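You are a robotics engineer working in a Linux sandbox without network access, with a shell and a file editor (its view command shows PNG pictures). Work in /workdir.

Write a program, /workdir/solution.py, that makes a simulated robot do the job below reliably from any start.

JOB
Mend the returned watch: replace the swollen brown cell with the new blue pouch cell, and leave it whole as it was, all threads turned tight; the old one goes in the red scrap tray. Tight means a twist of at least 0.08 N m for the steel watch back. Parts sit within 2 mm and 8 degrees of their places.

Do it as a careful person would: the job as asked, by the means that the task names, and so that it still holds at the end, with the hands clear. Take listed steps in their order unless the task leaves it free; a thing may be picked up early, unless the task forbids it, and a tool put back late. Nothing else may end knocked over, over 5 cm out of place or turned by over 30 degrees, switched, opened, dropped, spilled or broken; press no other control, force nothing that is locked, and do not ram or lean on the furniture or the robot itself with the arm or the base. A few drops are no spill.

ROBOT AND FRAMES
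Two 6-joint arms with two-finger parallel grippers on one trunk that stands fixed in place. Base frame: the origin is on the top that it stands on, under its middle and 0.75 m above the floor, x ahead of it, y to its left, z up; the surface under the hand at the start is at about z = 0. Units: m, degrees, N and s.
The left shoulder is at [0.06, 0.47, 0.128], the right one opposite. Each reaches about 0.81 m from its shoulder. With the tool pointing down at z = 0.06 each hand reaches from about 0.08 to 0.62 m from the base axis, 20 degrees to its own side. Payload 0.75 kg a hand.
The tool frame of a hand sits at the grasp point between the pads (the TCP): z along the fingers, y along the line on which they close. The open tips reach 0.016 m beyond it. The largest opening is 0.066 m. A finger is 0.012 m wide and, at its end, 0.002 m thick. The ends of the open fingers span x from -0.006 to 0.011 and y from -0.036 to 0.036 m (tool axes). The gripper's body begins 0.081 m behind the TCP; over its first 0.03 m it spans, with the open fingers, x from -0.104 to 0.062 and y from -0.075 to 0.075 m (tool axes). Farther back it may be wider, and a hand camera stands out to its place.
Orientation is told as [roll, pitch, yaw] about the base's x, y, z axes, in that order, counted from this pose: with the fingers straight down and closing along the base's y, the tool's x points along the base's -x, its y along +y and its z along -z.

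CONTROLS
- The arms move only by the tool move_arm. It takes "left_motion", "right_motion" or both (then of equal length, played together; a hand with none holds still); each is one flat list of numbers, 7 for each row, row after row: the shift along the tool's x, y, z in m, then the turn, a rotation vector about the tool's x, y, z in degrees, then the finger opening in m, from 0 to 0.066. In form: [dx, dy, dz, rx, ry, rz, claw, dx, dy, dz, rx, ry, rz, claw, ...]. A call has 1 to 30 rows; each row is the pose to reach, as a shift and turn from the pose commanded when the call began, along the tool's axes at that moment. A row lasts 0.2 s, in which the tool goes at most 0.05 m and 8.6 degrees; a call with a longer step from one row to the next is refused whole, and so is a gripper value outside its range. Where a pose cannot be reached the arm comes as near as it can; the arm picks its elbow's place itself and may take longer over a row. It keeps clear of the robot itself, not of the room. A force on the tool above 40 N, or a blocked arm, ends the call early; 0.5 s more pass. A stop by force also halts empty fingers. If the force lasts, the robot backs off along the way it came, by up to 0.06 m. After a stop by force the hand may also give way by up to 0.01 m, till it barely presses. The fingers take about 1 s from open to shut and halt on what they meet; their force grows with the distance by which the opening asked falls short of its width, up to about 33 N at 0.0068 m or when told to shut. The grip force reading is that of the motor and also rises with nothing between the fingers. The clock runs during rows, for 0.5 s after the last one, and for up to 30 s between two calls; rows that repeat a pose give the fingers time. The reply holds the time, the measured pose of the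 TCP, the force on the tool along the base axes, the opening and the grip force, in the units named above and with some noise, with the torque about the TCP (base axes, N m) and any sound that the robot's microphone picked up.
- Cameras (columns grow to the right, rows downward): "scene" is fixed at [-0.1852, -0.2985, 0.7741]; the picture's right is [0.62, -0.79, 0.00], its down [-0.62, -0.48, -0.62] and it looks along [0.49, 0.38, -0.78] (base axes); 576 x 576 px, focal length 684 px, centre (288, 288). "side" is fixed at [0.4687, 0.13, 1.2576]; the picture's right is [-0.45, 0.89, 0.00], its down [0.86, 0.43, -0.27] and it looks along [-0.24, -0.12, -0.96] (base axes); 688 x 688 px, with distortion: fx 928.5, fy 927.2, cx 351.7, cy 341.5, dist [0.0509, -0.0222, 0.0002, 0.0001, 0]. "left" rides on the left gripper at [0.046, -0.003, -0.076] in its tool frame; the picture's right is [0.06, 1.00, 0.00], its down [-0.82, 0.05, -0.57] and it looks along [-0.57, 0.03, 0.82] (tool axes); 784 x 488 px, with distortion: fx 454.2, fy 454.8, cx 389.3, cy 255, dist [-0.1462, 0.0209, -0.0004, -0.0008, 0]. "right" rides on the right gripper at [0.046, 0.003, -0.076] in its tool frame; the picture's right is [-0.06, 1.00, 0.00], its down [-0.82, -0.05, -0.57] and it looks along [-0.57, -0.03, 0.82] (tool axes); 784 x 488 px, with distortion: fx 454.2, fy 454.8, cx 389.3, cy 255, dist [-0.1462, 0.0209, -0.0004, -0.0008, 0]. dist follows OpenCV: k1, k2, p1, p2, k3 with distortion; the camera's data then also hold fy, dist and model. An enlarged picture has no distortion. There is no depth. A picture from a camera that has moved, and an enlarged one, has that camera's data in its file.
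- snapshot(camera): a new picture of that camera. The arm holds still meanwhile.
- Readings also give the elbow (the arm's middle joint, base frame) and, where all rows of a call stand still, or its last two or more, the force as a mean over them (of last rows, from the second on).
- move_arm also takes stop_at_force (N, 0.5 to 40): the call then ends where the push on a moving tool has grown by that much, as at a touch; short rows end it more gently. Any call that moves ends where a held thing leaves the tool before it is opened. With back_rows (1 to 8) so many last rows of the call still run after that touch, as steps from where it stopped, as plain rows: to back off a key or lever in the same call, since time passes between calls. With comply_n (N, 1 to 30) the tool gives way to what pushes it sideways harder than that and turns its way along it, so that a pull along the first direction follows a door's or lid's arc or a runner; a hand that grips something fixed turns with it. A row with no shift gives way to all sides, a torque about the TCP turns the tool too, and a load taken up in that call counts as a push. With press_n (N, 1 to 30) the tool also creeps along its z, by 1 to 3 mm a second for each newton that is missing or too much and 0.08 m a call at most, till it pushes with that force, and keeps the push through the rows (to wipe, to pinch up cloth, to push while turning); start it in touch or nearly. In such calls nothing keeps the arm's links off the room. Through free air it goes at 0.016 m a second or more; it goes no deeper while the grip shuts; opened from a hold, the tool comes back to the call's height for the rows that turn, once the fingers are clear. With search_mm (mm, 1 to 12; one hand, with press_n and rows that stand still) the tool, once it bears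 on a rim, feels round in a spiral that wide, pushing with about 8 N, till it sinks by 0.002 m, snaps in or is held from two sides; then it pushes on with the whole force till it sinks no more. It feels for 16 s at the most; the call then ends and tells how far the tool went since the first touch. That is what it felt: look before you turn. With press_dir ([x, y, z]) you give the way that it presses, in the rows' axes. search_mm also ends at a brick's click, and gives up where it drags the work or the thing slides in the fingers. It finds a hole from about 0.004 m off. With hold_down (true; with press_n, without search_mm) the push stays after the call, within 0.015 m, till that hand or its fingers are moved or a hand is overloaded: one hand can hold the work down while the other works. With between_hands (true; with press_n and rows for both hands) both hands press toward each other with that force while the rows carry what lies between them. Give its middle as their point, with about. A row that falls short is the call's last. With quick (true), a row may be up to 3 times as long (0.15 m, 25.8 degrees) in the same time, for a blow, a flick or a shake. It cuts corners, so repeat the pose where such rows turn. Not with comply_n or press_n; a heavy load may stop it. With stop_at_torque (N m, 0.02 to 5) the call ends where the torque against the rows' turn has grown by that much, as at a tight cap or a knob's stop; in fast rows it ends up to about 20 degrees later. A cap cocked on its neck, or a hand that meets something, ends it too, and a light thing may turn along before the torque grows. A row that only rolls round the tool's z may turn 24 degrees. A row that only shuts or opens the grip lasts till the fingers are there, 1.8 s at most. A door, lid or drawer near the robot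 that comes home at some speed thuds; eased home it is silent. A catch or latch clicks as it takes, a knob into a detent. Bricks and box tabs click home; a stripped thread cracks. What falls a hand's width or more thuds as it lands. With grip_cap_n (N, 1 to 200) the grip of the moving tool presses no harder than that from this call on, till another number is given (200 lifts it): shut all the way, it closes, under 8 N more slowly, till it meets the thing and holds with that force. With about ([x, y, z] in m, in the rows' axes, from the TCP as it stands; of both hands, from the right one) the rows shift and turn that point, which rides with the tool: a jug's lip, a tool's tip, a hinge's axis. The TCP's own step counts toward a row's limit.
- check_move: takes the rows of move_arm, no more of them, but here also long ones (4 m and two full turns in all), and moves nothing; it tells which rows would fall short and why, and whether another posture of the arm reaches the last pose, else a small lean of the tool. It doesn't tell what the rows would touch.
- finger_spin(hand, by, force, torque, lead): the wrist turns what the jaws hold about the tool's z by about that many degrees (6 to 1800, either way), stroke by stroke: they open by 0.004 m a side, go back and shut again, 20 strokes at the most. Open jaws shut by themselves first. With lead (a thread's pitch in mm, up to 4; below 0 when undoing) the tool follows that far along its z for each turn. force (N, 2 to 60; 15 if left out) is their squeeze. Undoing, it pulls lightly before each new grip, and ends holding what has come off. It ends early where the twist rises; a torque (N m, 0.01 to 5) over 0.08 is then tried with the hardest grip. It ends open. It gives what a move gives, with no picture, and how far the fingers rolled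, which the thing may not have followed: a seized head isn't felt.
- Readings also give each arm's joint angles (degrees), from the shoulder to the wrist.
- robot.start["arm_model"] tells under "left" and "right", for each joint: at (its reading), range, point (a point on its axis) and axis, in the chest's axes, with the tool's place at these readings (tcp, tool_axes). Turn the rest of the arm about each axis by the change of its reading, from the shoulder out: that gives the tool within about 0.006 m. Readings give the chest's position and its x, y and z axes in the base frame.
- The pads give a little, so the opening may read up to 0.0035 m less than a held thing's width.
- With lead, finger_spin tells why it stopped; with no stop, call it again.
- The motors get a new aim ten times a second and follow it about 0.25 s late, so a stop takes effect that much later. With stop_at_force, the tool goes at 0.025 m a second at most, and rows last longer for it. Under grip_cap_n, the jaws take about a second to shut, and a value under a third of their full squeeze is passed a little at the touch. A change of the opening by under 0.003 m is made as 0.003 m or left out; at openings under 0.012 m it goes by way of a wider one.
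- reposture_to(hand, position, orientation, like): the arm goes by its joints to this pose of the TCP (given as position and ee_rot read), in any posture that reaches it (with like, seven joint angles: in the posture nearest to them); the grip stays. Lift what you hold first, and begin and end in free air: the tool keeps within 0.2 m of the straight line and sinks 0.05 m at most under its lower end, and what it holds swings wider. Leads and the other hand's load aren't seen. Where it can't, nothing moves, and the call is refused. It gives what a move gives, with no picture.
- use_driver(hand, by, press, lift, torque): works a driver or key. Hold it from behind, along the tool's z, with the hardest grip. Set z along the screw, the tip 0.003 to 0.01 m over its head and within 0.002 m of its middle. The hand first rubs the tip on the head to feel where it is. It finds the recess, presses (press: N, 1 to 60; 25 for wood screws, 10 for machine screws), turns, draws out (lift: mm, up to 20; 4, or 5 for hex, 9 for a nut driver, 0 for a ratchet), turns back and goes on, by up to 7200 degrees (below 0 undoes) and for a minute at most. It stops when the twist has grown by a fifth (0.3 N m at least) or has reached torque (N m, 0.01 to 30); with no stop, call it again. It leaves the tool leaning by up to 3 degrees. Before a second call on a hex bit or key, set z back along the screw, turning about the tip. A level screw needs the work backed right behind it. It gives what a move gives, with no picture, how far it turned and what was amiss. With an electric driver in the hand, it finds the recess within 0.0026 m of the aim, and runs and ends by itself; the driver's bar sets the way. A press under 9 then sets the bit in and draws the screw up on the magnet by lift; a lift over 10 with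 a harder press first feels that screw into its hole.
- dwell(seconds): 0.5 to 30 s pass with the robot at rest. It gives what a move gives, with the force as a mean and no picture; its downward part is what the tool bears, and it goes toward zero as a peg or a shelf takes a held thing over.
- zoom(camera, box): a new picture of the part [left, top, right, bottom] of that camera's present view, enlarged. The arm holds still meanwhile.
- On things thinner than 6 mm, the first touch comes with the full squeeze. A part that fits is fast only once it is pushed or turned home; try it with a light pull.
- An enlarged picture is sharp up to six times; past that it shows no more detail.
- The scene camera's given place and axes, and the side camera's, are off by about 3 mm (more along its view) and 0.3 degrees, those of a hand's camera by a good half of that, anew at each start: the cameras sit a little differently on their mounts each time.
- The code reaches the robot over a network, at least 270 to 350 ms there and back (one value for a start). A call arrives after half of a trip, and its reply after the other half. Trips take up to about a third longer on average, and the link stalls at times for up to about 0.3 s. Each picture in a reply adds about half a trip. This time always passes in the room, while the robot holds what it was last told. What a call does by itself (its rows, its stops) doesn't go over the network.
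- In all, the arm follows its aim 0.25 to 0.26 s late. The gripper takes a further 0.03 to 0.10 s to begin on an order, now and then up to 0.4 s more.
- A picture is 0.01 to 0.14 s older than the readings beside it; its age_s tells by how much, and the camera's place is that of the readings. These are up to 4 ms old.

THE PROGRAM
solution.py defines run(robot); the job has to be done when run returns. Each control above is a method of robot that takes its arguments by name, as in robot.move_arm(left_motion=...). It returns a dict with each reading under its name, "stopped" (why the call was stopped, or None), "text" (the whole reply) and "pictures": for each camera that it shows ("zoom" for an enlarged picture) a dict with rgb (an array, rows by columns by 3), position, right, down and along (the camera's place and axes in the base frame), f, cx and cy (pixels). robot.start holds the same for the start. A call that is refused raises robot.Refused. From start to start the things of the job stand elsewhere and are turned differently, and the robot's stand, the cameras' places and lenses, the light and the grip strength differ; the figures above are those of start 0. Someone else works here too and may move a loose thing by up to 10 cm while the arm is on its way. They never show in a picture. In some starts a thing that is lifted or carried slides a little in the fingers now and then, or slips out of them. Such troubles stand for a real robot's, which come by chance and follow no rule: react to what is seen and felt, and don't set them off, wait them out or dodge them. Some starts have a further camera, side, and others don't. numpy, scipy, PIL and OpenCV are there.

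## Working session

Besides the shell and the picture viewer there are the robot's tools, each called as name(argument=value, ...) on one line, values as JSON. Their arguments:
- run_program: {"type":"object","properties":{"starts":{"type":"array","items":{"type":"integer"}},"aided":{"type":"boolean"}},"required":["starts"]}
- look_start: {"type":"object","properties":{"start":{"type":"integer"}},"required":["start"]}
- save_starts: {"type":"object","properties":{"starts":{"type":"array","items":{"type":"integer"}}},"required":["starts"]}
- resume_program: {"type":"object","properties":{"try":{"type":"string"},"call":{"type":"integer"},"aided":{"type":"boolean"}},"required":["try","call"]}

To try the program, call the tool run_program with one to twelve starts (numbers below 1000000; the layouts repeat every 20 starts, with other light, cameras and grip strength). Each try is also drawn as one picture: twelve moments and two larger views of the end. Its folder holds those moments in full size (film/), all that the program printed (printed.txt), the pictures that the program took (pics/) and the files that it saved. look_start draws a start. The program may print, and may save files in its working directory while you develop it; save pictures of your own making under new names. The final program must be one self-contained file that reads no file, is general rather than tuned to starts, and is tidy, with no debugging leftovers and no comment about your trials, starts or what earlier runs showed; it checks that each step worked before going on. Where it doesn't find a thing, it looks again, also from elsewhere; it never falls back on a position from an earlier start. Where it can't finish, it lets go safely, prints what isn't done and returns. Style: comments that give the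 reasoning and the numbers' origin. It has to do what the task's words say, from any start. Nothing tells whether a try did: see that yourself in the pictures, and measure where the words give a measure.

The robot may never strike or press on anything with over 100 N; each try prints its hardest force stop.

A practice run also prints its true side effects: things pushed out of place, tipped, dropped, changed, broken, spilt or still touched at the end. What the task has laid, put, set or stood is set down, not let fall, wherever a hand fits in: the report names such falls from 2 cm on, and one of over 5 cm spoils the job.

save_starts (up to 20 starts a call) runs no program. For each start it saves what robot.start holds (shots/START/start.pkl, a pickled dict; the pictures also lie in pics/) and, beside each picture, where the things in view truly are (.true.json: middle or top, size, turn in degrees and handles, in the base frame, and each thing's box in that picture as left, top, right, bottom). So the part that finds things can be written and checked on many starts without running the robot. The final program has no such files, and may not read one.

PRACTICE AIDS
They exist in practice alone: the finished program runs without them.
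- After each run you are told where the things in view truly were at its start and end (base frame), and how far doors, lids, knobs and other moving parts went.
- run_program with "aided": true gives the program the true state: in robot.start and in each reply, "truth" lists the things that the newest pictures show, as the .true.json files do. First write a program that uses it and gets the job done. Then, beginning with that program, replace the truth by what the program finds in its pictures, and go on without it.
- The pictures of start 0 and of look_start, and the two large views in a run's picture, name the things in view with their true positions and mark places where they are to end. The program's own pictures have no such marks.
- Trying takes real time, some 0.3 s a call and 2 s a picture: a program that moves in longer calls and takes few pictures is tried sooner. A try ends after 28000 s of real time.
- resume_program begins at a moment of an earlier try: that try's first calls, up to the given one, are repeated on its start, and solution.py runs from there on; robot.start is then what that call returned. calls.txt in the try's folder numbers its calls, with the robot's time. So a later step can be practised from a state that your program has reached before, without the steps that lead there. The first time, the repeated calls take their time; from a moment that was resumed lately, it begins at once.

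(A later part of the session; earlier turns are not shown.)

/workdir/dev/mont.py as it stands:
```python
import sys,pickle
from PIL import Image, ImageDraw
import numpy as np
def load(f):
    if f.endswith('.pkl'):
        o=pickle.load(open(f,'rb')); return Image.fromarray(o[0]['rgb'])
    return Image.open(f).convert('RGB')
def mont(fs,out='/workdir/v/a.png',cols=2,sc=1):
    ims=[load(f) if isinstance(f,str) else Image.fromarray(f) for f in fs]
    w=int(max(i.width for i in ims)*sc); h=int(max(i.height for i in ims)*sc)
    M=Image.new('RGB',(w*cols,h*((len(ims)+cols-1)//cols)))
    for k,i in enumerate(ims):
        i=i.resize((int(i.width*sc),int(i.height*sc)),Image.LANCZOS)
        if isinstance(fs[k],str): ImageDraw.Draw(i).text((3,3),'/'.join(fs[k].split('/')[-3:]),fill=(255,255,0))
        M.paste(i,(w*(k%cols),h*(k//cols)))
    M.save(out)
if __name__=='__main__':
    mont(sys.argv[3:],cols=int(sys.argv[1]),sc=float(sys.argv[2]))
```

run_program(starts=[500,503,507,509,511,512,516,518])

```text
start 500: the program ran to its end; ended at 397 s after 230 calls; force stops 0; side effects: none; picture: runs/031_start500/film.png
truly, at the start (base frame, m): blue pouch cell middle [0.186, -0.149, 0.015], turned -93.0 degrees; round watch case middle [0.32, -0.07, 0.019], turned -90.0 degrees; steel watch back middle [0.32, -0.07, 0.026], turned -90.0 degrees; red scrap tray top [0.3, 0.159, 0.004], turned -117.0 degrees; red scrap tray middle [0.3, 0.159, 0.013], turned -117.0 degrees; repair leaflet middle [0.523, -0.026, 0.133], turned -96.0 degrees; small blue parts rest middle [0.205, -0.206, 0.006], turned -93.0 degrees
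truly, at the end (base frame, m): blue pouch cell middle [0.186, -0.149, 0.015], turned -93.0 degrees; copper charging coil middle [0.23, -0.159, 0.013], turned -93.0 degrees; round watch case middle [0.32, -0.07, 0.019], turned -90.0 degrees; white cell clip middle [0.223, -0.256, 0.011], turned -4.0 degrees; steel watch back middle [0.205, -0.207, 0.019], turned 150.0 degrees; swollen brown cell middle [0.32, -0.07, 0.024], turned -90.0 degrees; red scrap tray top [0.3, 0.159, 0.004], turned -117.0 degrees; small blue parts rest middle [0.205, -0.206, 0.006], turned -93.0 degrees; repair leaflet middle [0.523, -0.026, 0.133], turned -96.0 degrees; red scrap tray middle [0.3, 0.159, 0.013], turned -117.0 degrees
take out the clip: the clip has left the fingers
The watch is mended.

start 503: the program ran to its end; ended at 589 s after 344 calls; force stops 0; side effects: none; picture: runs/031_start503/film.png
truly, at the start (base frame, m): blue pouch cell middle [0.129, -0.184, 0.015], turned -88.0 degrees; round watch case middle [0.22, -0.07, 0.019], turned -90.0 degrees; steel watch back middle [0.22, -0.07, 0.026], turned -90.0 degrees; red scrap tray top [0.118, 0.124, 0.004], turned -94.0 degrees; repair leaflet middle [0.41, -0.163, 0.133], turned -89.0 degrees; red scrap tray middle [0.118, 0.124, 0.013], turned -94.0 degrees; small blue parts rest middle [0.153, -0.24, 0.006], turned -88.0 degrees
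truly, at the end (base frame, m): blue pouch cell middle [0.129, -0.184, 0.015], turned -88.0 degrees; copper charging coil middle [0.173, -0.187, 0.013], turned -88.0 degrees; round watch case middle [0.22, -0.07, 0.019], turned -90.0 degrees; white cell clip middle [0.091, -0.249, 0.005], turned -95.0 degrees; steel watch back middle [0.154, -0.239, 0.019], turned 157.0 degrees; swollen brown cell middle [0.22, -0.07, 0.024], turned -90.0 degrees; red scrap tray top [0.118, 0.124, 0.004], turned -94.0 degrees; small blue parts rest middle [0.153, -0.239, 0.006], turned -88.0 degrees; repair leaflet middle [0.41, -0.163, 0.133], turned -89.0 degrees; red scrap tray middle [0.118, 0.124, 0.013], turned -94.0 degrees
take out the clip: the clip has left the fingers
take out the clip: the fingers have missed the clip
take out the clip: the clip is not where it should be
take out the clip: the clip is not where it should be
take out the clip: the clip is not where it should be
take out the clip: the clip is not where it should be
Giving up: six tries have failed.  Not done: take out the clip.

start 507: the program ran to its end; ended at 1002 s after 541 calls; force stops 0; side effects: none; picture: runs/031_start507/film.png
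truly, at the start (base frame, m): blue pouch cell middle [0.001, -0.201, 0.015], turned -76.0 degrees; round watch case middle [0.12, -0.07, 0.019], turned -90.0 degrees; steel watch back middle [0.12, -0.07, 0.026], turned -90.0 degrees; red scrap tray top [0.12, 0.128, 0.004], turned -72.0 degrees; repair leaflet middle [0.374, -0.084, 0.133], turned -94.0 degrees; red scrap tray middle [0.12, 0.128, 0.013], turned -72.0 degrees; small blue parts rest middle [0.036, -0.25, 0.006], turned -76.0 degrees
truly, at the end (base frame, m): blue pouch cell middle [0.001, -0.201, 0.015], turned -76.0 degrees; copper charging coil middle [0.046, -0.195, 0.013], turned -76.0 degrees; round watch case middle [0.12, -0.07, 0.019], turned -90.0 degrees; white cell clip middle [-0.059, -0.239, 0.006], turned -86.0 degrees; steel watch back middle [0.035, -0.25, 0.019], turned 157.0 degrees; swollen brown cell middle [0.12, -0.07, 0.024], turned -90.0 degrees; red scrap tray top [0.12, 0.128, 0.004], turned -72.0 degrees; repair leaflet middle [0.374, -0.084, 0.133], turned -94.0 degrees; small blue parts rest middle [0.036, -0.25, 0.006], turned -76.0 degrees
take out the clip: the clip has left the fingers
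take out the clip: the clip is not where it should be
take out the clip: the clip is not where it should be
take out the clip: the clip is not where it should be
take out the clip: the right hand was stopped: out of reach
Giving up: no hand reaches the clip.  Not done: take out the clip.

start 509: the program ran to its end; ended at 410 s after 235 calls; force stops 0; side effects: none; picture: runs/031_start509/film.png
truly, at the start (base frame, m): blue pouch cell middle [0.13, -0.117, 0.015], turned -100.0 degrees; round watch case middle [0.12, 0.03, 0.019], turned -90.0 degrees; steel watch back middle [0.12, 0.03, 0.026], turned -90.0 degrees; red scrap tray top [0.012, 0.196, 0.004], turned -61.0 degrees; repair leaflet middle [0.362, -0.003, 0.133], turned -77.0 degrees; small blue parts rest middle [0.143, -0.176, 0.006], turned -100.0 degrees; red scrap tray middle [0.012, 0.196, 0.013], turned -61.0 degrees
truly, at the end (base frame, m): blue pouch cell middle [0.13, -0.117, 0.015], turned -100.0 degrees; copper charging coil middle [0.173, -0.129, 0.013], turned -100.0 degrees; round watch case middle [0.12, 0.03, 0.019], turned -90.0 degrees; white cell clip middle [0.155, -0.229, 0.011], turned -10.0 degrees; steel watch back middle [0.142, -0.175, 0.019], turned 135.0 degrees; swollen brown cell middle [0.12, 0.03, 0.024], turned -90.0 degrees; red scrap tray top [0.012, 0.196, 0.004], turned -61.0 degrees; small blue parts rest middle [0.143, -0.176, 0.006], turned -100.0 degrees; repair leaflet middle [0.362, -0.003, 0.133], turned -77.0 degrees
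take out the clip: the clip has left the fingers
The watch is mended.

start 511: the program ran to its end; ended at 625 s after 349 calls; force stops 0; side effects: none; picture: runs/031_start511/film.png
truly, at the start (base frame, m): blue pouch cell middle [0.087, -0.097, 0.015], turned -97.0 degrees; round watch case middle [0.22, -0.07, 0.019], turned -90.0 degrees; steel watch back middle [0.22, -0.07, 0.026], turned -90.0 degrees; red scrap tray top [0.131, 0.067, 0.004], turned -78.0 degrees; repair leaflet middle [0.429, -0.082, 0.133], turned -95.0 degrees; red scrap tray middle [0.131, 0.067, 0.013], turned -78.0 degrees; small blue parts rest middle [0.102, -0.155, 0.006], turned -97.0 degrees
truly, at the end (base frame, m): blue pouch cell middle [0.087, -0.095, 0.015], turned -97.0 degrees; copper charging coil middle [0.13, -0.107, 0.013], turned -97.0 degrees; round watch case middle [0.22, -0.07, 0.019], turned -90.0 degrees; white cell clip middle [0.117, -0.206, 0.011], turned 173.0 degrees; steel watch back middle [0.103, -0.154, 0.019], turned 146.0 degrees; swollen brown cell middle [0.22, -0.07, 0.024], turned -90.0 degrees; red scrap tray top [0.131, 0.067, 0.004], turned -78.0 degrees; small blue parts rest middle [0.102, -0.153, 0.006], turned -97.0 degrees; red scrap tray middle [0.131, 0.067, 0.013], turned -78.0 degrees; repair leaflet middle [0.429, -0.082, 0.133], turned -95.0 degrees
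take out the clip: the clip has left the fingers
take out the clip: the fingers do not get round the clip
take out the clip: the fingers do not get round the clip
take out the clip: the fingers do not get round the clip
The watch is mended.

start 512: the program ran to its end; ended at 962 s after 526 calls; force stops 2, the hardest at 46 N; side effects: none; picture: runs/031_start512/film.png
truly, at the start (base frame, m): blue pouch cell middle [0.042, -0.208, 0.015], turned -79.0 degrees; round watch case middle [0.12, -0.02, 0.019], turned -90.0 degrees; steel watch back middle [0.12, -0.02, 0.026], turned -90.0 degrees; red scrap tray top [0.101, 0.179, 0.004], turned -122.0 degrees; repair leaflet middle [0.369, -0.017, 0.133], turned -103.0 degrees; red scrap tray middle [0.101, 0.179, 0.013], turned -122.0 degrees; small blue parts rest middle [0.074, -0.259, 0.006], turned -79.0 degrees
truly, at the end (base frame, m): blue pouch cell middle [0.039, -0.202, 0.015], turned -80.0 degrees; copper charging coil middle [0.082, -0.194, 0.013], turned -78.0 degrees; round watch case middle [0.12, -0.02, 0.019], turned -90.0 degrees; white cell clip middle [-0.008, -0.242, 0.006], turned -89.0 degrees; steel watch back middle [0.072, -0.248, 0.019], turned 161.0 degrees; swollen brown cell middle [0.12, -0.02, 0.024], turned -90.0 degrees; red scrap tray top [0.101, 0.179, 0.004], turned -122.0 degrees; small blue parts rest middle [0.071, -0.25, 0.006], turned -78.0 degrees; repair leaflet middle [0.369, -0.017, 0.133], turned -103.0 degrees; red scrap tray middle [0.101, 0.179, 0.013], turned -122.0 degrees
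unscrew the back: the fingers do not get round the back
take out the clip: the clip has left the fingers
take out the clip: the fingers do not get round the clip
take out the clip: the right hand was stopped: stopped in row 6 (right hand): the force on the tool passed its limit at 40 N (the readings are from after the stop); the commanded pose is now the measured one
take out the clip: the right hand was stopped: stopped in row 5 (right hand): the force on the tool passed its limit at 46 N (the readings are from after the stop); the commanded pose is now the measured one
take out the clip: the clip is not where it should be
take out the clip: the right hand was stopped: out of reach
Giving up: six tries have failed.  Not done: take out the clip.

start 516: the program ran to its end; ended at 824 s after 461 calls; force stops 0; side effects: none; picture: runs/031_start516/film.png
truly, at the start (base frame, m): blue pouch cell middle [0.156, -0.131, 0.015], turned -125.0 degrees; round watch case middle [0.17, 0.03, 0.019], turned -90.0 degrees; steel watch back middle [0.17, 0.03, 0.026], turned -90.0 degrees; red scrap tray top [0.074, 0.167, 0.004], turned -114.0 degrees; repair leaflet middle [0.425, -0.051, 0.133], turned -94.0 degrees; small blue parts rest middle [0.143, -0.19, 0.006], turned -125.0 degrees; red scrap tray middle [0.074, 0.167, 0.013], turned -114.0 degrees
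truly, at the end (base frame, m): blue pouch cell middle [0.168, -0.142, 0.007], turned -126.0 degrees; copper charging coil middle [0.191, -0.158, 0.013], turned -124.0 degrees; round watch case middle [0.17, 0.03, 0.019], turned -90.0 degrees; white cell clip middle [0.107, -0.191, 0.011], turned -41.0 degrees; steel watch back middle [0.125, -0.194, 0.017], turned 99.0 degrees; swollen brown cell middle [0.17, 0.03, 0.024], turned -90.0 degrees; red scrap tray top [0.074, 0.167, 0.004], turned -114.0 degrees; small blue parts rest middle [0.143, -0.188, 0.006], turned -124.0 degrees; repair leaflet middle [0.425, -0.051, 0.133], turned -94.0 degrees; red scrap tray middle [0.074, 0.167, 0.013], turned -114.0 degrees
take out the clip: the clip has left the fingers
take out the clip: the clip is not where it should be
take out the clip: the fingers have missed the clip
take out the clip: the clip is not where it should be
take out the clip: the fingers do not get round the clip
take out the clip: the clip is not where it should be
Giving up: six tries have failed.  Not done: take out the clip.

start 518: the program ran to its end; ended at 526 s after 284 calls; force stops 0; side effects: none; picture: runs/031_start518/film.png
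truly, at the start (base frame, m): blue pouch cell middle [0.153, -0.13, 0.015], turned -56.0 degrees; round watch case middle [0.27, 0.03, 0.019], turned -90.0 degrees; steel watch back middle [0.27, 0.03, 0.026], turned -90.0 degrees; red scrap tray top [0.201, 0.216, 0.004], turned -102.0 degrees; repair leaflet middle [0.496, -0.083, 0.133], turned -78.0 degrees; small blue parts rest middle [0.202, -0.164, 0.006], turned -56.0 degrees; red scrap tray middle [0.201, 0.216, 0.013], turned -102.0 degrees
truly, at the end (base frame, m): blue pouch cell middle [0.153, -0.13, 0.015], turned -56.0 degrees; copper charging coil middle [0.192, -0.109, 0.013], turned -57.0 degrees; round watch case middle [0.27, 0.03, 0.019], turned -90.0 degrees; white cell clip middle [0.249, -0.192, 0.011], turned -147.0 degrees; steel watch back middle [0.203, -0.164, 0.019], turned -180.0 degrees; swollen brown cell middle [0.27, 0.03, 0.024], turned -90.0 degrees; red scrap tray top [0.201, 0.216, 0.004], turned -102.0 degrees; small blue parts rest middle [0.202, -0.164, 0.006], turned -56.0 degrees; repair leaflet middle [0.496, -0.083, 0.133], turned -78.0 degrees; red scrap tray middle [0.201, 0.216, 0.013], turned -102.0 degrees
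take out the clip: the clip has left the fingers
The watch is mended.
```

```bash
cd /workdir; cat > dev/rec.sh <<'E'
#!/bin/bash
# compact story of a recovery
sed -n '/DROP/,$p' runs/$1/log.txt | awk '/ r27 /{n++; if($7>b)b=$7; next} {if(n){print "        tiles",n,"best",b; n=0;b=0}} /FIND_PART|parts rest r|watch r|  move|PARK|fit.*other/{next} {print}' | sed -E 's/ real [0-9]+//; s/ next .*//; s/  +/ /g; s/([0-9]\.[0-9])[0-9]+/\1/g; s/ F \[.*//' | cut -c1-${2:-130}
E
chmod +x dev/rec.sh; dev/rec.sh 031_start503 | head -70
```

```text
 315.5 DROP clip [ 191.1 -207.5 41.3] [ 0.2 0.0 -21.6]
 318.2 PRINT take out the clip: the clip has left the fingers
 322.4 grip (66.0,) w 66.0 f 0.0
 tiles 1 best 0.8
 326.7 fit pic31 clip r5 share 0.9 n207 weak 0.6 off [ 0.8 0.5 8.0 -69.1 -164.2 1.5]
 326.7 SHIFT clip
 338.0 grip (np.float64(36.6),) w 37.0 f 0.0
 341.5 go 2 err [ 0.8 0.4 0.3 -0.0 -0.0 0.2 ] tipz 20.0
 341.5 fit pic32 clip r7 share 0.9 n184 weak 0.8 off [ 0.3 -1.9 -0.1 165.3 -70.0 -0.4]
 341.5 look clip in site [ 210.1 -192.2 9.9] [165.3 -70.0 -0.4] 
 344.0 go 1 err [ 0.0 -0.2 0.1 0.0 0.0 0.0] tipz 11.7
 344.0 fit pic33 clip r7 share 0.9 n173 weak 0.6 off [ -1.2 0.9 0.0 -164.8 69.9 -0.9]
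 344.0 look clip in site [ 208.9 -191.2 10. ] [-164.8 69.9 -0.9] 
 352.3 go 5 err [ 0.8 0.2 0.1 0.0 -0.0 -0.4 ] tipz 5.7
 354.5 grip (0, 200) w 29.4 f 33.0
 356.8 SET_DOWN right clip
 385.0 grip (np.float64(40.6),) w 40.4 f 0.1
 389.9 grip (66.0,) w 66.0 f 0.1
 tiles 1 best 0.9
 395.6 fit pic36 clip r5 share 0.8 n186 weak 0.0 off [ 1.8 -3.1 0.8 -42.8 -4.4 83.7]
 395.6 SHIFT clip
 406.5 grip (np.float64(36.6),) w 37.0 f 0.0
 408.6 go 1 err [-0.4 0.2 0.0 -0.0 0.3 0.1] tipz 27.6
 408.6 fit pic37 clip r7 share 0.8 n158 weak 0.1 off [ 3.5 -1.4 -1.3 -121.0 117.0 -44.6]
 408.6 look clip in site [ 92.6 -266.8 16.0] [-121.0 117.0 -44.6] 
 412.7 go 2 err [-0.0 0.0 -0.6 -0.0 -0.1 0.2] tipz 17.5
 412.7 fit pic38 clip r7 share 0.7 n129 weak 0.0 off [ 0.6 -6.8 0.0 -120.8 115.5 -42.5]
 412.7 look clip in site [ 93.2 -273.6 16.0] [-120.8 115.5 -42.5] 
 418.1 go 3 err [-0.0 0.0 -0.0 0.0 -0.0 -0.0] tipz 12.1
 420.6 grip (0, 200) w 0.0 f 26.2
 423.0 grip (np.float64(36.6),) w 37.0 f 0.0
 423.0 PRINT take out the clip: the fingers have missed the clip
 427.7 grip (66.0,) w 66.0 f 0.1
 tiles 1 best 0.9
 432.2 fit pic41 clip r5 share 0.9 n204 weak 0.8 off [ 0.0 -0.0 5.7 129.0 122.8 2.2]
 432.2 SHIFT clip
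 442.6 grip (np.float64(36.6),) w 37.0 f 0.0
 444.6 go 1 err [-0.5 -0.4 -0.3 -0.1 0.3 -0.1] tipz 18.2
 444.6 fit pic42 clip r7 share 0.8 n153 weak 0.0 off [ -0.8 -3.7 1.7 124.6 -128.7 -0.3]
 444.6 look clip in site [ 95.5 -283.8 10.6] [ 124.6 -128.7 -0.3] 
 448.6 go 2 err [ 0.6 -0.0 -0.1 -0.0 -0.2 -0.3] tipz 12.1
 448.6 fit pic43 clip r7 share 0.9 n181 weak 0.5 off [ 1.7 -1.8 -1.9 -124.6 128.4 -0.9]
 448.6 look clip in site [ 97.2 -285.6 8.7 ] [-124.6 128.4 -0.9] 
 456.9 go 5 err [ 0.1 0.5 0.1 -0.0 -0.1 0.2] tipz 4.5
 459.2 grip (0, 200) w 29.4 f 33.0
 461.4 SET_DOWN right clip
 485.8 grip (np.float64(40.6),) w 40.4 f 0.0
 490.7 grip (66.0,) w 66.0 f 0.0
 tiles 1 best 0.8
 496.4 fit pic46 clip r5 share 0.9 n171 weak 0.9 off [ 1.2 0.0 6.6 128.0 124.5 4.2]
 496.4 SHIFT clip
 507.5 grip (np.float64(36.6),) w 37.0 f 0.1
 509.5 go 1 err [-0.5 0.0 0.2 -0.0 0.3 -0.0] tipz 18.6
 509.5 fit pic47 clip r7 share 0.3 n52 weak 0.0 off [ -4.4 -6.5 -0.0 -123.5 129.2 0.5]
 509.5 PRINT take out the clip: the clip is not where it should be
 514.6 grip (66.0,) w 66.0 f 0.2
 tiles 1 best 0.9
 519.5 fit pic50 clip r5 share 0.8 n165 weak 0.7 off [ -0.0 0.0 6.0 128.3 123.8 2.3]
 519.5 SHIFT clip
 531.0 grip (np.float64(36.6),) w 37.0 f 0.1
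 533.0 go 1 err [-0.5 -0.4 -0.4 0.3 0.0 -0.1] tipz 18.2
 533.0 fit pic51 clip r7 share 0.3 n59 weak 0.0 off [ -6.1 -3.2 0.0 123.3 -128.8 -2.6]
 533.0 PRINT take out the clip: the clip is not where it should be
 538.0 grip (66.0,) w 66.0 f 0.0
 tiles 1 best 0.9
 542.9 fit pic54 clip r5 share 0.8 n187 weak 0.7 off [ -1.9 0.2 5.4 110.1 110.1 15.7]
 542.9 SHIFT clip
 554.0 grip (np.float64(36.6),) w 37.0 f 0.0
 556.1 go 1 err [ 0.0 0.0 0.8 0.1 -0.0 0.1] tipz 19.5
 556.1 fit pic55 clip r7 share 0.3 n64 weak 0.0 off [ -6.4 -7.1 0.1 123.3 -128.9 -1.9 ]
```

```bash
cd /workdir; python3 dev/mont.py 4 0.45 runs/031_start503/o0{36,37,38,41,42,43,46,47}.jpg runs/031_start503/film/*0{6,7,8,9}*; ls runs/031_start503/film; sed -n '/SET_DOWN/,/FIND_PART/p' runs/031_start503/log.txt | cut -c1-150 | head -24
```

```text
00_0s.png
01_24s.png
02_56s.png
03_75s.png
04_107s.png
05_136s.png
06_196s.png
07_244s.png
08_338s.png
09_421s.png
10_550s.png
11_589s.png
 356.8 SET_DOWN right clip real 345
 358.8   move r [ 211. -190.   60.] err [-0.7  -0.9   0.02] F [-0.4, 2.2, -8.9] sag [-0.07 -0.08  0.07] [-0.02  0.04 -0.05]
 365.5   move r [  65. -269.   57.] err [-0.74  0.7   0.5 ] F [7.2, -5.8, 2.3] sag [ 0.02 -0.04  0.21] [-0.02  0.04 -0.06]
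 367.9   move r [  65. -270.   31.] err [-1.04 -0.4  -0.46] F [-0.7, 1.5, 5.1] sag [-0.06 -0.07  0.24] [-0.02  0.04 -0.06]
 369.8   move r [  66. -271.   28.] err [ 0.56 -0.7  -0.16] F [-0.7, -2.3, 6.0] sag [-0.   -0.1   0.25] [-0.02  0.04 -0.06]
 371.6   move r [  66. -270.   25.] err [-0.24 -0.4  -0.36] F [-1.1, -0.3, 4.9] sag [-0.   -0.1   0.25] [-0.02  0.04 -0.06]
 373.4   move r [  66. -270.   23.] err [ 0.06 -0.1   0.24] F [-1.3, 0.5, 5.1] sag [-0.   -0.1   0.25] [-0.02  0.04 -0.06]
 375.2   move r [  66. -269.   20.] err [-0.24  0.6   0.24] F [3.1, -6.1, 5.3] sag [-0.   -0.1   0.25] [-0.02  0.04 -0.06]
 377.1   move r [  66. -270.   16.] err [-0.34  0.3  -0.46] F [-3.0, 1.8, 6.1] sag [-0.   -0.1   0.25] [-0.02  0.04 -0.06]
 378.9   move r [  66. -271.   13.] err [ 0.56 -0.7  -0.16] F [1.9, -5.5, 5.8] sag [-0.   -0.1   0.25] [-0.02  0.04 -0.06]
 380.7   move r [  66. -270.   12.] err [0.36 0.4  1.64] F [2.4, -8.8, 11.3] sag [-0.   -0.1   0.25] [-0.02  0.04 -0.06]
 382.8   move r [  67. -270.   11.] err [0.66 0.5  3.54] F [-4.8, -0.5, 20.4] sag [-0.   -0.1   0.25] [-0.02  0.04 -0.06]
 385.0   grip (np.float64(40.68),) w 40.4 f 0.1
 387.4   move r [  66. -269.   56.] err [-0.1   0.4  -0.99] F [1.6, 0.0, -9.2] sag [-0.   -0.22  0.24] [-0.02  0.05 -0.05]
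 387.4 FIND_PART clip real 372
 461.4 SET_DOWN right clip real 431
 463.4   move r [ 101. -284.   60.] err [-0.1  -0.1   0.08] F [1.8, 3.6, -8.9] sag [-0.   -0.08 -0.  ] [-0.02  0.04 -0.05]
 468.3   move r [  56. -229.   56.] err [-0.14  0.6  -0.52] F [5.6, -6.6, 2.2] sag [-0.05 -0.2   0.22] [-0.02  0.04 -0.05]
 470.8   move r [  56. -231.   32.] err [ 0.26 -0.7   0.42] F [-0.4, 0.7, 5.6] sag [-0.05 -0.11  0.17] [-0.02  0.04 -0.05]
 472.6   move r [  56. -229.   28.] err [-0.14  0.7   0.12] F [4.2, -6.3, 4.5] sag [-0.05 -0.22  0.26] [-0.02  0.04 -0.06]
 474.5   move r [  56. -230.   25.] err [-0.14  0.   -0.18] F [-1.8, 1.6, 5.1] sag [-0.05 -0.22  0.26] [-0.02  0.04 -0.06]
 476.3   move r [  56. -230.   23.] err [0.06 0.   0.52] F [-1.6, 1.0, 5.1] sag [-0.05 -0.22  0.26] [-0.02  0.04 -0.06]
 478.1   move r [  56. -230.   20.] err [0.06 0.5  0.32] F [-1.3, 1.4, 5.6] sag [-0.05 -0.22  0.26] [-0.02  0.04 -0.06]
 479.9   move r [  56. -230.   17.] err [ 0.16 -0.1   0.62] F [-0.8, 0.5, 6.4] sag [-0.05 -0.22  0.26] [-0.02  0.04 -0.06]
```

View /workdir/v/a.png

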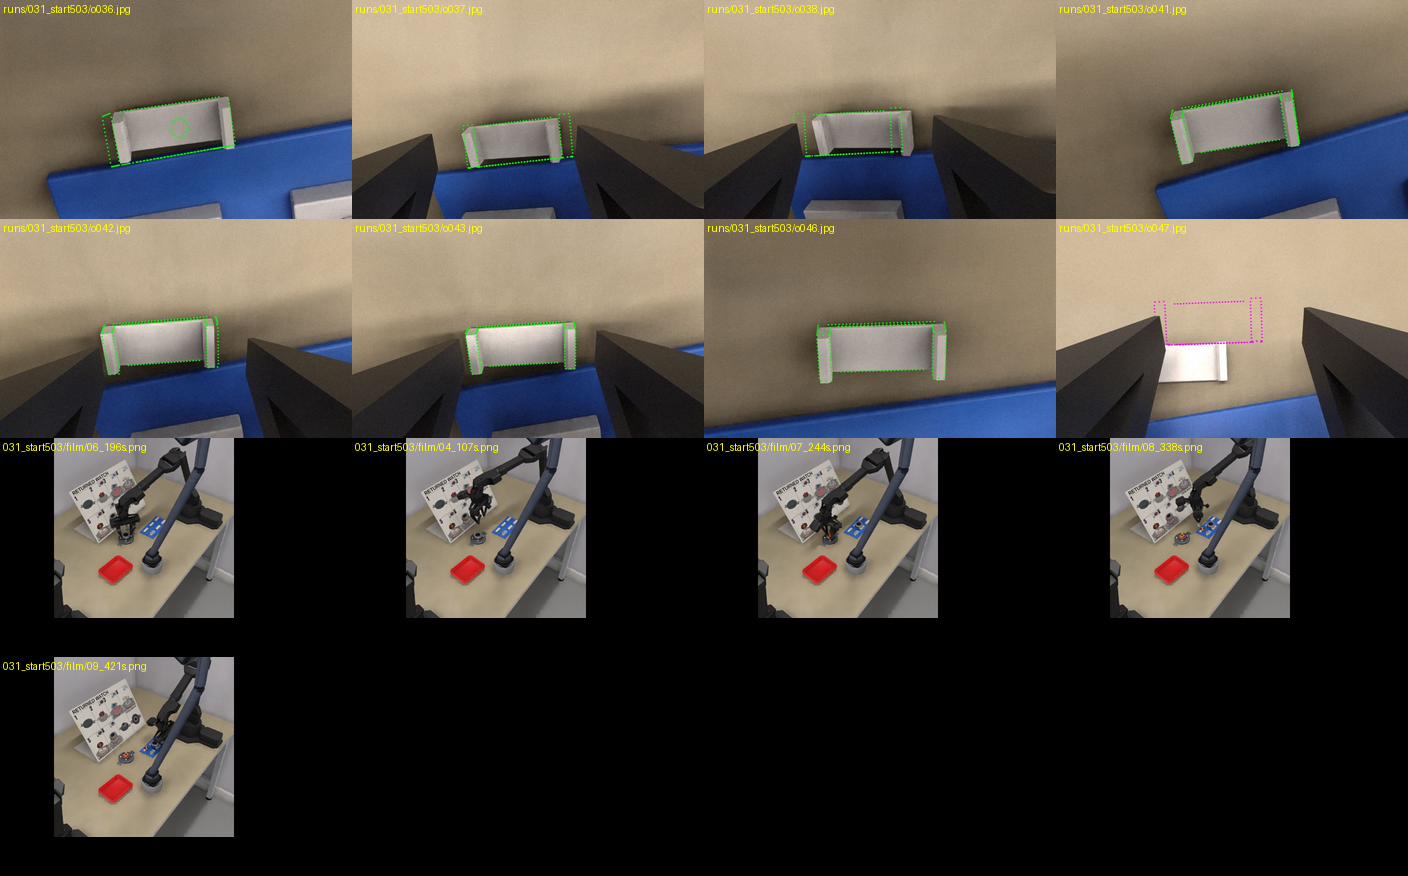

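```bash
cd /workdir; cat > dev/rec.sh <<'E'
#!/bin/bash
# compact story of a recovery
sed -n '/DROP/,$p' runs/$1/log.txt | awk '/ r27 /{n++; next} /FIND_PART|parts rest r|watch r|PARK|fit.*other|grip \((np|66)/{next} /  move/{m=$0; next} /SHIFT|SET_DOWN/{next} /  go /{g=$0; next} /grip \(0/{print g} /  fit /{printf "%s t%d %s %s %s %s;", $3, n, $5,$7,$8,$10; n=0; next} {print}' | sed -E 's/ real [0-9]+//; s/ next .*//; s/  +/ /g; s/([0-9])\.[0-9]+ /\1 /g; s/([0-9])\.[0-9]*\]/\1]/g; s/look clip in site//; s/PRINT [a-z ]*://' | cut -c1-${2:-170}
E
sed -i 's/%s t%d %s %s %s %s;", $3, n, $5,$7,$8,$10/%s t%d %s s%d%% %s;", $3, n, $5,100*$7,$8/' dev/rec.sh; for s in 507 511 512 516; do echo == $s; dev/rec.sh 031_start$s | head -32; done
```

```text
== 507
 328 DROP clip [ 75 -246 41 ] [ 0 0 -15]
 331  the clip has left the fingers
pic45 t15 r5 s84% n160;pic46 t0 r7 s88% n157; 393  [ 90 -256 9] [ 120 -125 1] 
pic47 t0 r7 s88% n168; 396  [ 89 -256 9] [ 120 -126 1] 
 404 go 5 err [-0 0 0 -0 -0. -0] tipz 5 F [-0.1, -5.9, -4]
 406 grip (0, 200) w 29 f 32.8
pic64 t15 r5 s91% n205;pic65 t0 r7 s71% n119; 490  [ -48 -240 6] [ 114 -110 -22] 
pic66 t0 r7 s13% n24; 495  the clip is not where it should be
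pic69 t1 r5 s95% n211;pic70 t0 r7 s97% n181; 521  [ -30 -224 4] [90 -3 -1] 
pic71 t0 r7 s93% n173; 525  [ -30 -224 4] [90 -4 -1] 
 534 go 5 err [ 0 -0 0 -0 -0 0] tipz 3 F [-0.6, 0.8, -2]
 536 grip (0, 200) w 29 f 32.8
pic74 t1 r5 s98% n222;pic75 t0 r7 s80% n122; 589  [ -62 -241 10] [-128 125 0] 
pic76 t0 r7 s74% n69; 595  [ -63 -236 10 ] [ 128 -125 -0] 
 604 go 5 err [ 0 0 0 0 -0 -0] tipz 6 F [1.2, 7.2, 2]
 606 grip (0, 200) w 29 f 32.8
pic93 t15 r5 s73% n164;pic94 t0 r5 s71% n161;pic95 t0 r5 s74% n164;pic96 t0 r5 s73% n165;pic113 t15 r5 s56% n128;pic130 t15 r5 s84% n119;pic132 t0 r7 s60% n104; 771  the 
pic164 t29 r5 s84% n103;pic165 t0 r7 s10% n10; 867  the clip is not where it should be
pic182 t15 r5 s66% n134;pic183 t0 r5 s68% n152;pic184 t0 r5 s66% n133;pic187 t1 r5 s97% n119; 936 TEXT right hand out of reach, approached as far as the arm can: row 2 (r
 937  the right hand was stopped: out of reach
pic204 t15 r5 s67% n103;pic205 t0 r5 s68% n152;pic206 t0 r5 s65% n132;pic207 t0 r5 s63% n127;pic210 t1 r5 s86% n111; 991 PRINT Giving up: no hand reaches the clip. Not do
1002 END
== 511
 317 DROP clip [ 148 -182 41] [ -0 0 -23]
 319  the clip has left the fingers
pic31 t1 r5 s95% n212;pic33 t0 r7 s99% n101; 349  [15 45 1] [-4 7 69] 
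pic34 t0 r7 s96% n98; 353  [15 45 1] [-4 7 69] 
 368  the fingers do not get round the clip
pic37 t1 r5 s97% n215;pic39 t0 r7 s99% n101; 401  [15. 44 1] [-4 8 68 ] 
pic40 t0 r7 s98% n100; 404  [15 44 1] [-5 7 68] 
 418  the fingers do not get round the clip
pic43 t1 r5 s97% n216;pic45 t0 r7 s98% n100; 451  [14 44 1] [-4 8 66] 
pic46 t0 r7 s95% n97; 454  [14 45 1] [-4 7 66 ] 
 469  the fingers do not get round the clip
pic49 t1 r5 s84% n189;pic51 t0 r7 s95% n97; 503  [13 44 1] [-3 8 58] 
pic52 t0 r7 s93% n95; 509  [14 44 1] [-4 7 58] 
 518 go 5 err [ 0 0 1 0 -0 0] tipz 4 F [-0.7, -0.4, 11]
 520 grip (0, 200) w 10 f 33.3
pic55 t1 r5 s95% n176; 565 TAKE clip
pic56 t0 r7 s92% n94; 578  [ 23 -269 -0] [-0 -0 89] 
pic57 t0 r7 s94% n96; 581  [ 23 -270 -0] [-0 -0 90] 
 590 go 5 err [ 0 -0 -0 -0 0 -0] tipz 2 F [-2.2, 5.9, -1]
 592 grip (0, 200) w 29 f 33.3
pic59 t0 r7 s92% n65; 607  [49 23 19] [ 1 -0 -90] in hand [-0 0 -1] [ 0 -0 90]
pic60 t0 r7 s96% n98; 614  [51 21 6] [ 0 -0 -89] 
 614 PRINT The watch is mended.
 624 END
== 512
 356 DROP clip [ 115 -188 41] [ 0 0 -27]
 359  the clip has left the fingers
pic34 t1 r5 s93% n210;pic35 t0 r7 s98% n187; 388  [ 130 -171 9] [171 -51 -0] 
pic36 t0 r7 s97% n185; 391  [ 130. -171 9] [-172 51 0] 
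 399 go 5 err [-0 0 -0 -0 0 0 ] tipz 4 F [-1.5, -0.4, -3]
 402 grip (0, 200) w 29 f 32.8
pic53 t15 r5 s89% n202;pic55 t0 r7 s69% n132; 490  [-49 20 10] [-140 -76 51] 
pic56 t0 r7 s73% n139; 497  [-51 21 11] [-144 -67 49] 
 516  the fingers do not get round the clip
pic73 t15 r5 s76% n115;pic74 t0 r5 s75% n167;pic75 t0 r5 s74% n149;pic92 t15 r5 s82% n124;pic94 t0 r7 s73% n121; 619  [-54 -23 7] [46 82 45 ] 
 642 TEXT stopped in row 6 (right hand): the force on the tool passed its limit at 40 N (the readings are from after the stop); the commanded pose is now the measured one
 644  the right hand was stopped: stopped in row 6 (right hand): the force on the tool passed its limit at 40 N (the readings are from after the stop); the commanded pose
pic101 t5 r5 s87% n194;pic102 t0 r7 s78% n149; 675  [ 1 -244 4] [126 124 -8] 
pic103 t0 r7 s100% n190; 678  [ 0 -247 5] [125 123 -8] 
 686 go 5 err [ 0. 0 0 0 -0 -0 ] tipz 1 F [4.5, 1.2, 5]
 689 grip (0, 200) w 30 f 32.9
pic120 t15 r5 s86% n195;pic122 t0 r7 s71% n134; 767  [-52 21 9] [ 70 -126 -14] 
pic123 t0 r7 s69% n131; 781  [-54 22 8] [ 65 -129 -17] 
 783 TEXT stopped in row 5 (right hand): the force on the tool passed its limit at 46 N (the readings are from after the stop); the commanded pose is now the measured one
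 784  the right hand was stopped: stopped in row 5 (right hand): the force on the tool passed its limit at 46 N (the readings are from after the stop); the commanded pose
pic140 t15 r5 s73% n147;pic141 t0 r5 s69% n156;pic158 t15 r5 s69% n139;pic159 t0 r5 s70% n141;pic160 t0 r5 s66% n150;pic161 t0 r5 s84% n170;pic162 t0 r7 s34% n65; 895  th
pic179 t15 r5 s88% n111; 949 TEXT right hand out of reach, approached as far as the arm can: row 3 (row 3: the arm would meet the robot's body; short by 0 m and 0 degrees
 951  the right hand was stopped: out of reach
 951 PRINT Giving up: six tries have failed. Not done: take out the clip.
 962 END
== 516
 324 DROP clip [ 99 -190 42 ] [ 0 -0 -40]
 327  the clip has left the fingers
pic45 t15 r5 s77% n174;pic46 t0 r5 s76% n116;pic48 t0 r7 s53% n98; 389  the clip is not where it should be
pic65 t15 r5 s66% n150;pic66 t0 r5 s81% n154;pic68 t0 r7 s72% n78; 451  [-42 0 30] [-115 -112 21] 
pic69 t0 r7 s85% n92; 453  [-41 0 31] [-116 -112 20] 
 461 go 5 err [-0 0 0 -0 0 -0 ] tipz 27 F [2.5, 5.9, 1]
 464 grip (0, 200) w 0 f 21.2
 466  the fingers have missed the clip
pic86 t15 r5 s65% n148;pic87 t0 r5 s73% n161;pic88 t0 r5 s73% n162;pic89 t0 r5 s61% n137;pic106 t15 r5 s75% n162;pic107 t0 r5 s73% n138;pic108 t0 r5 s75% n170;pic109 t0 r
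pic146 t15 r5 s67% n151;pic147 t0 r5 s66% n150;pic148 t0 r5 s63% n143;pic149 t0 r5 s66% n150;pic150 t0 r5 s68% n152;pic167 t15 r5 s79% n151;pic169 t0 r7 s77% n147; 720  [
pic170 t0 r7 s75% n142; 733  [-58 23 12] [ -0 -179 0] 
 752  the fingers do not get round the clip
pic187 t15 r5 s73% n163;pic189 t0 r7 s74% n118; 807  [-50 -1 17 ] [ 66 -45 -96] 
pic190 t0 r7 s54% n70; 814  the clip is not where it should be
 814 PRINT Giving up: six tries have failed. Not done: take out the clip.
 824 END
```

```bash
cd /workdir; python3 dev/mont.py 5 0.37 runs/031_start507/o{064,065,066,069,074,076,130,164,187,210}.jpg runs/031_start512/o{053,092,101,120,161,179}.jpg runs/031_start516/o{046,066,069,167}.jpg runs/031_start511/o{033,034,052}.jpg
```

```text
(no output)
```

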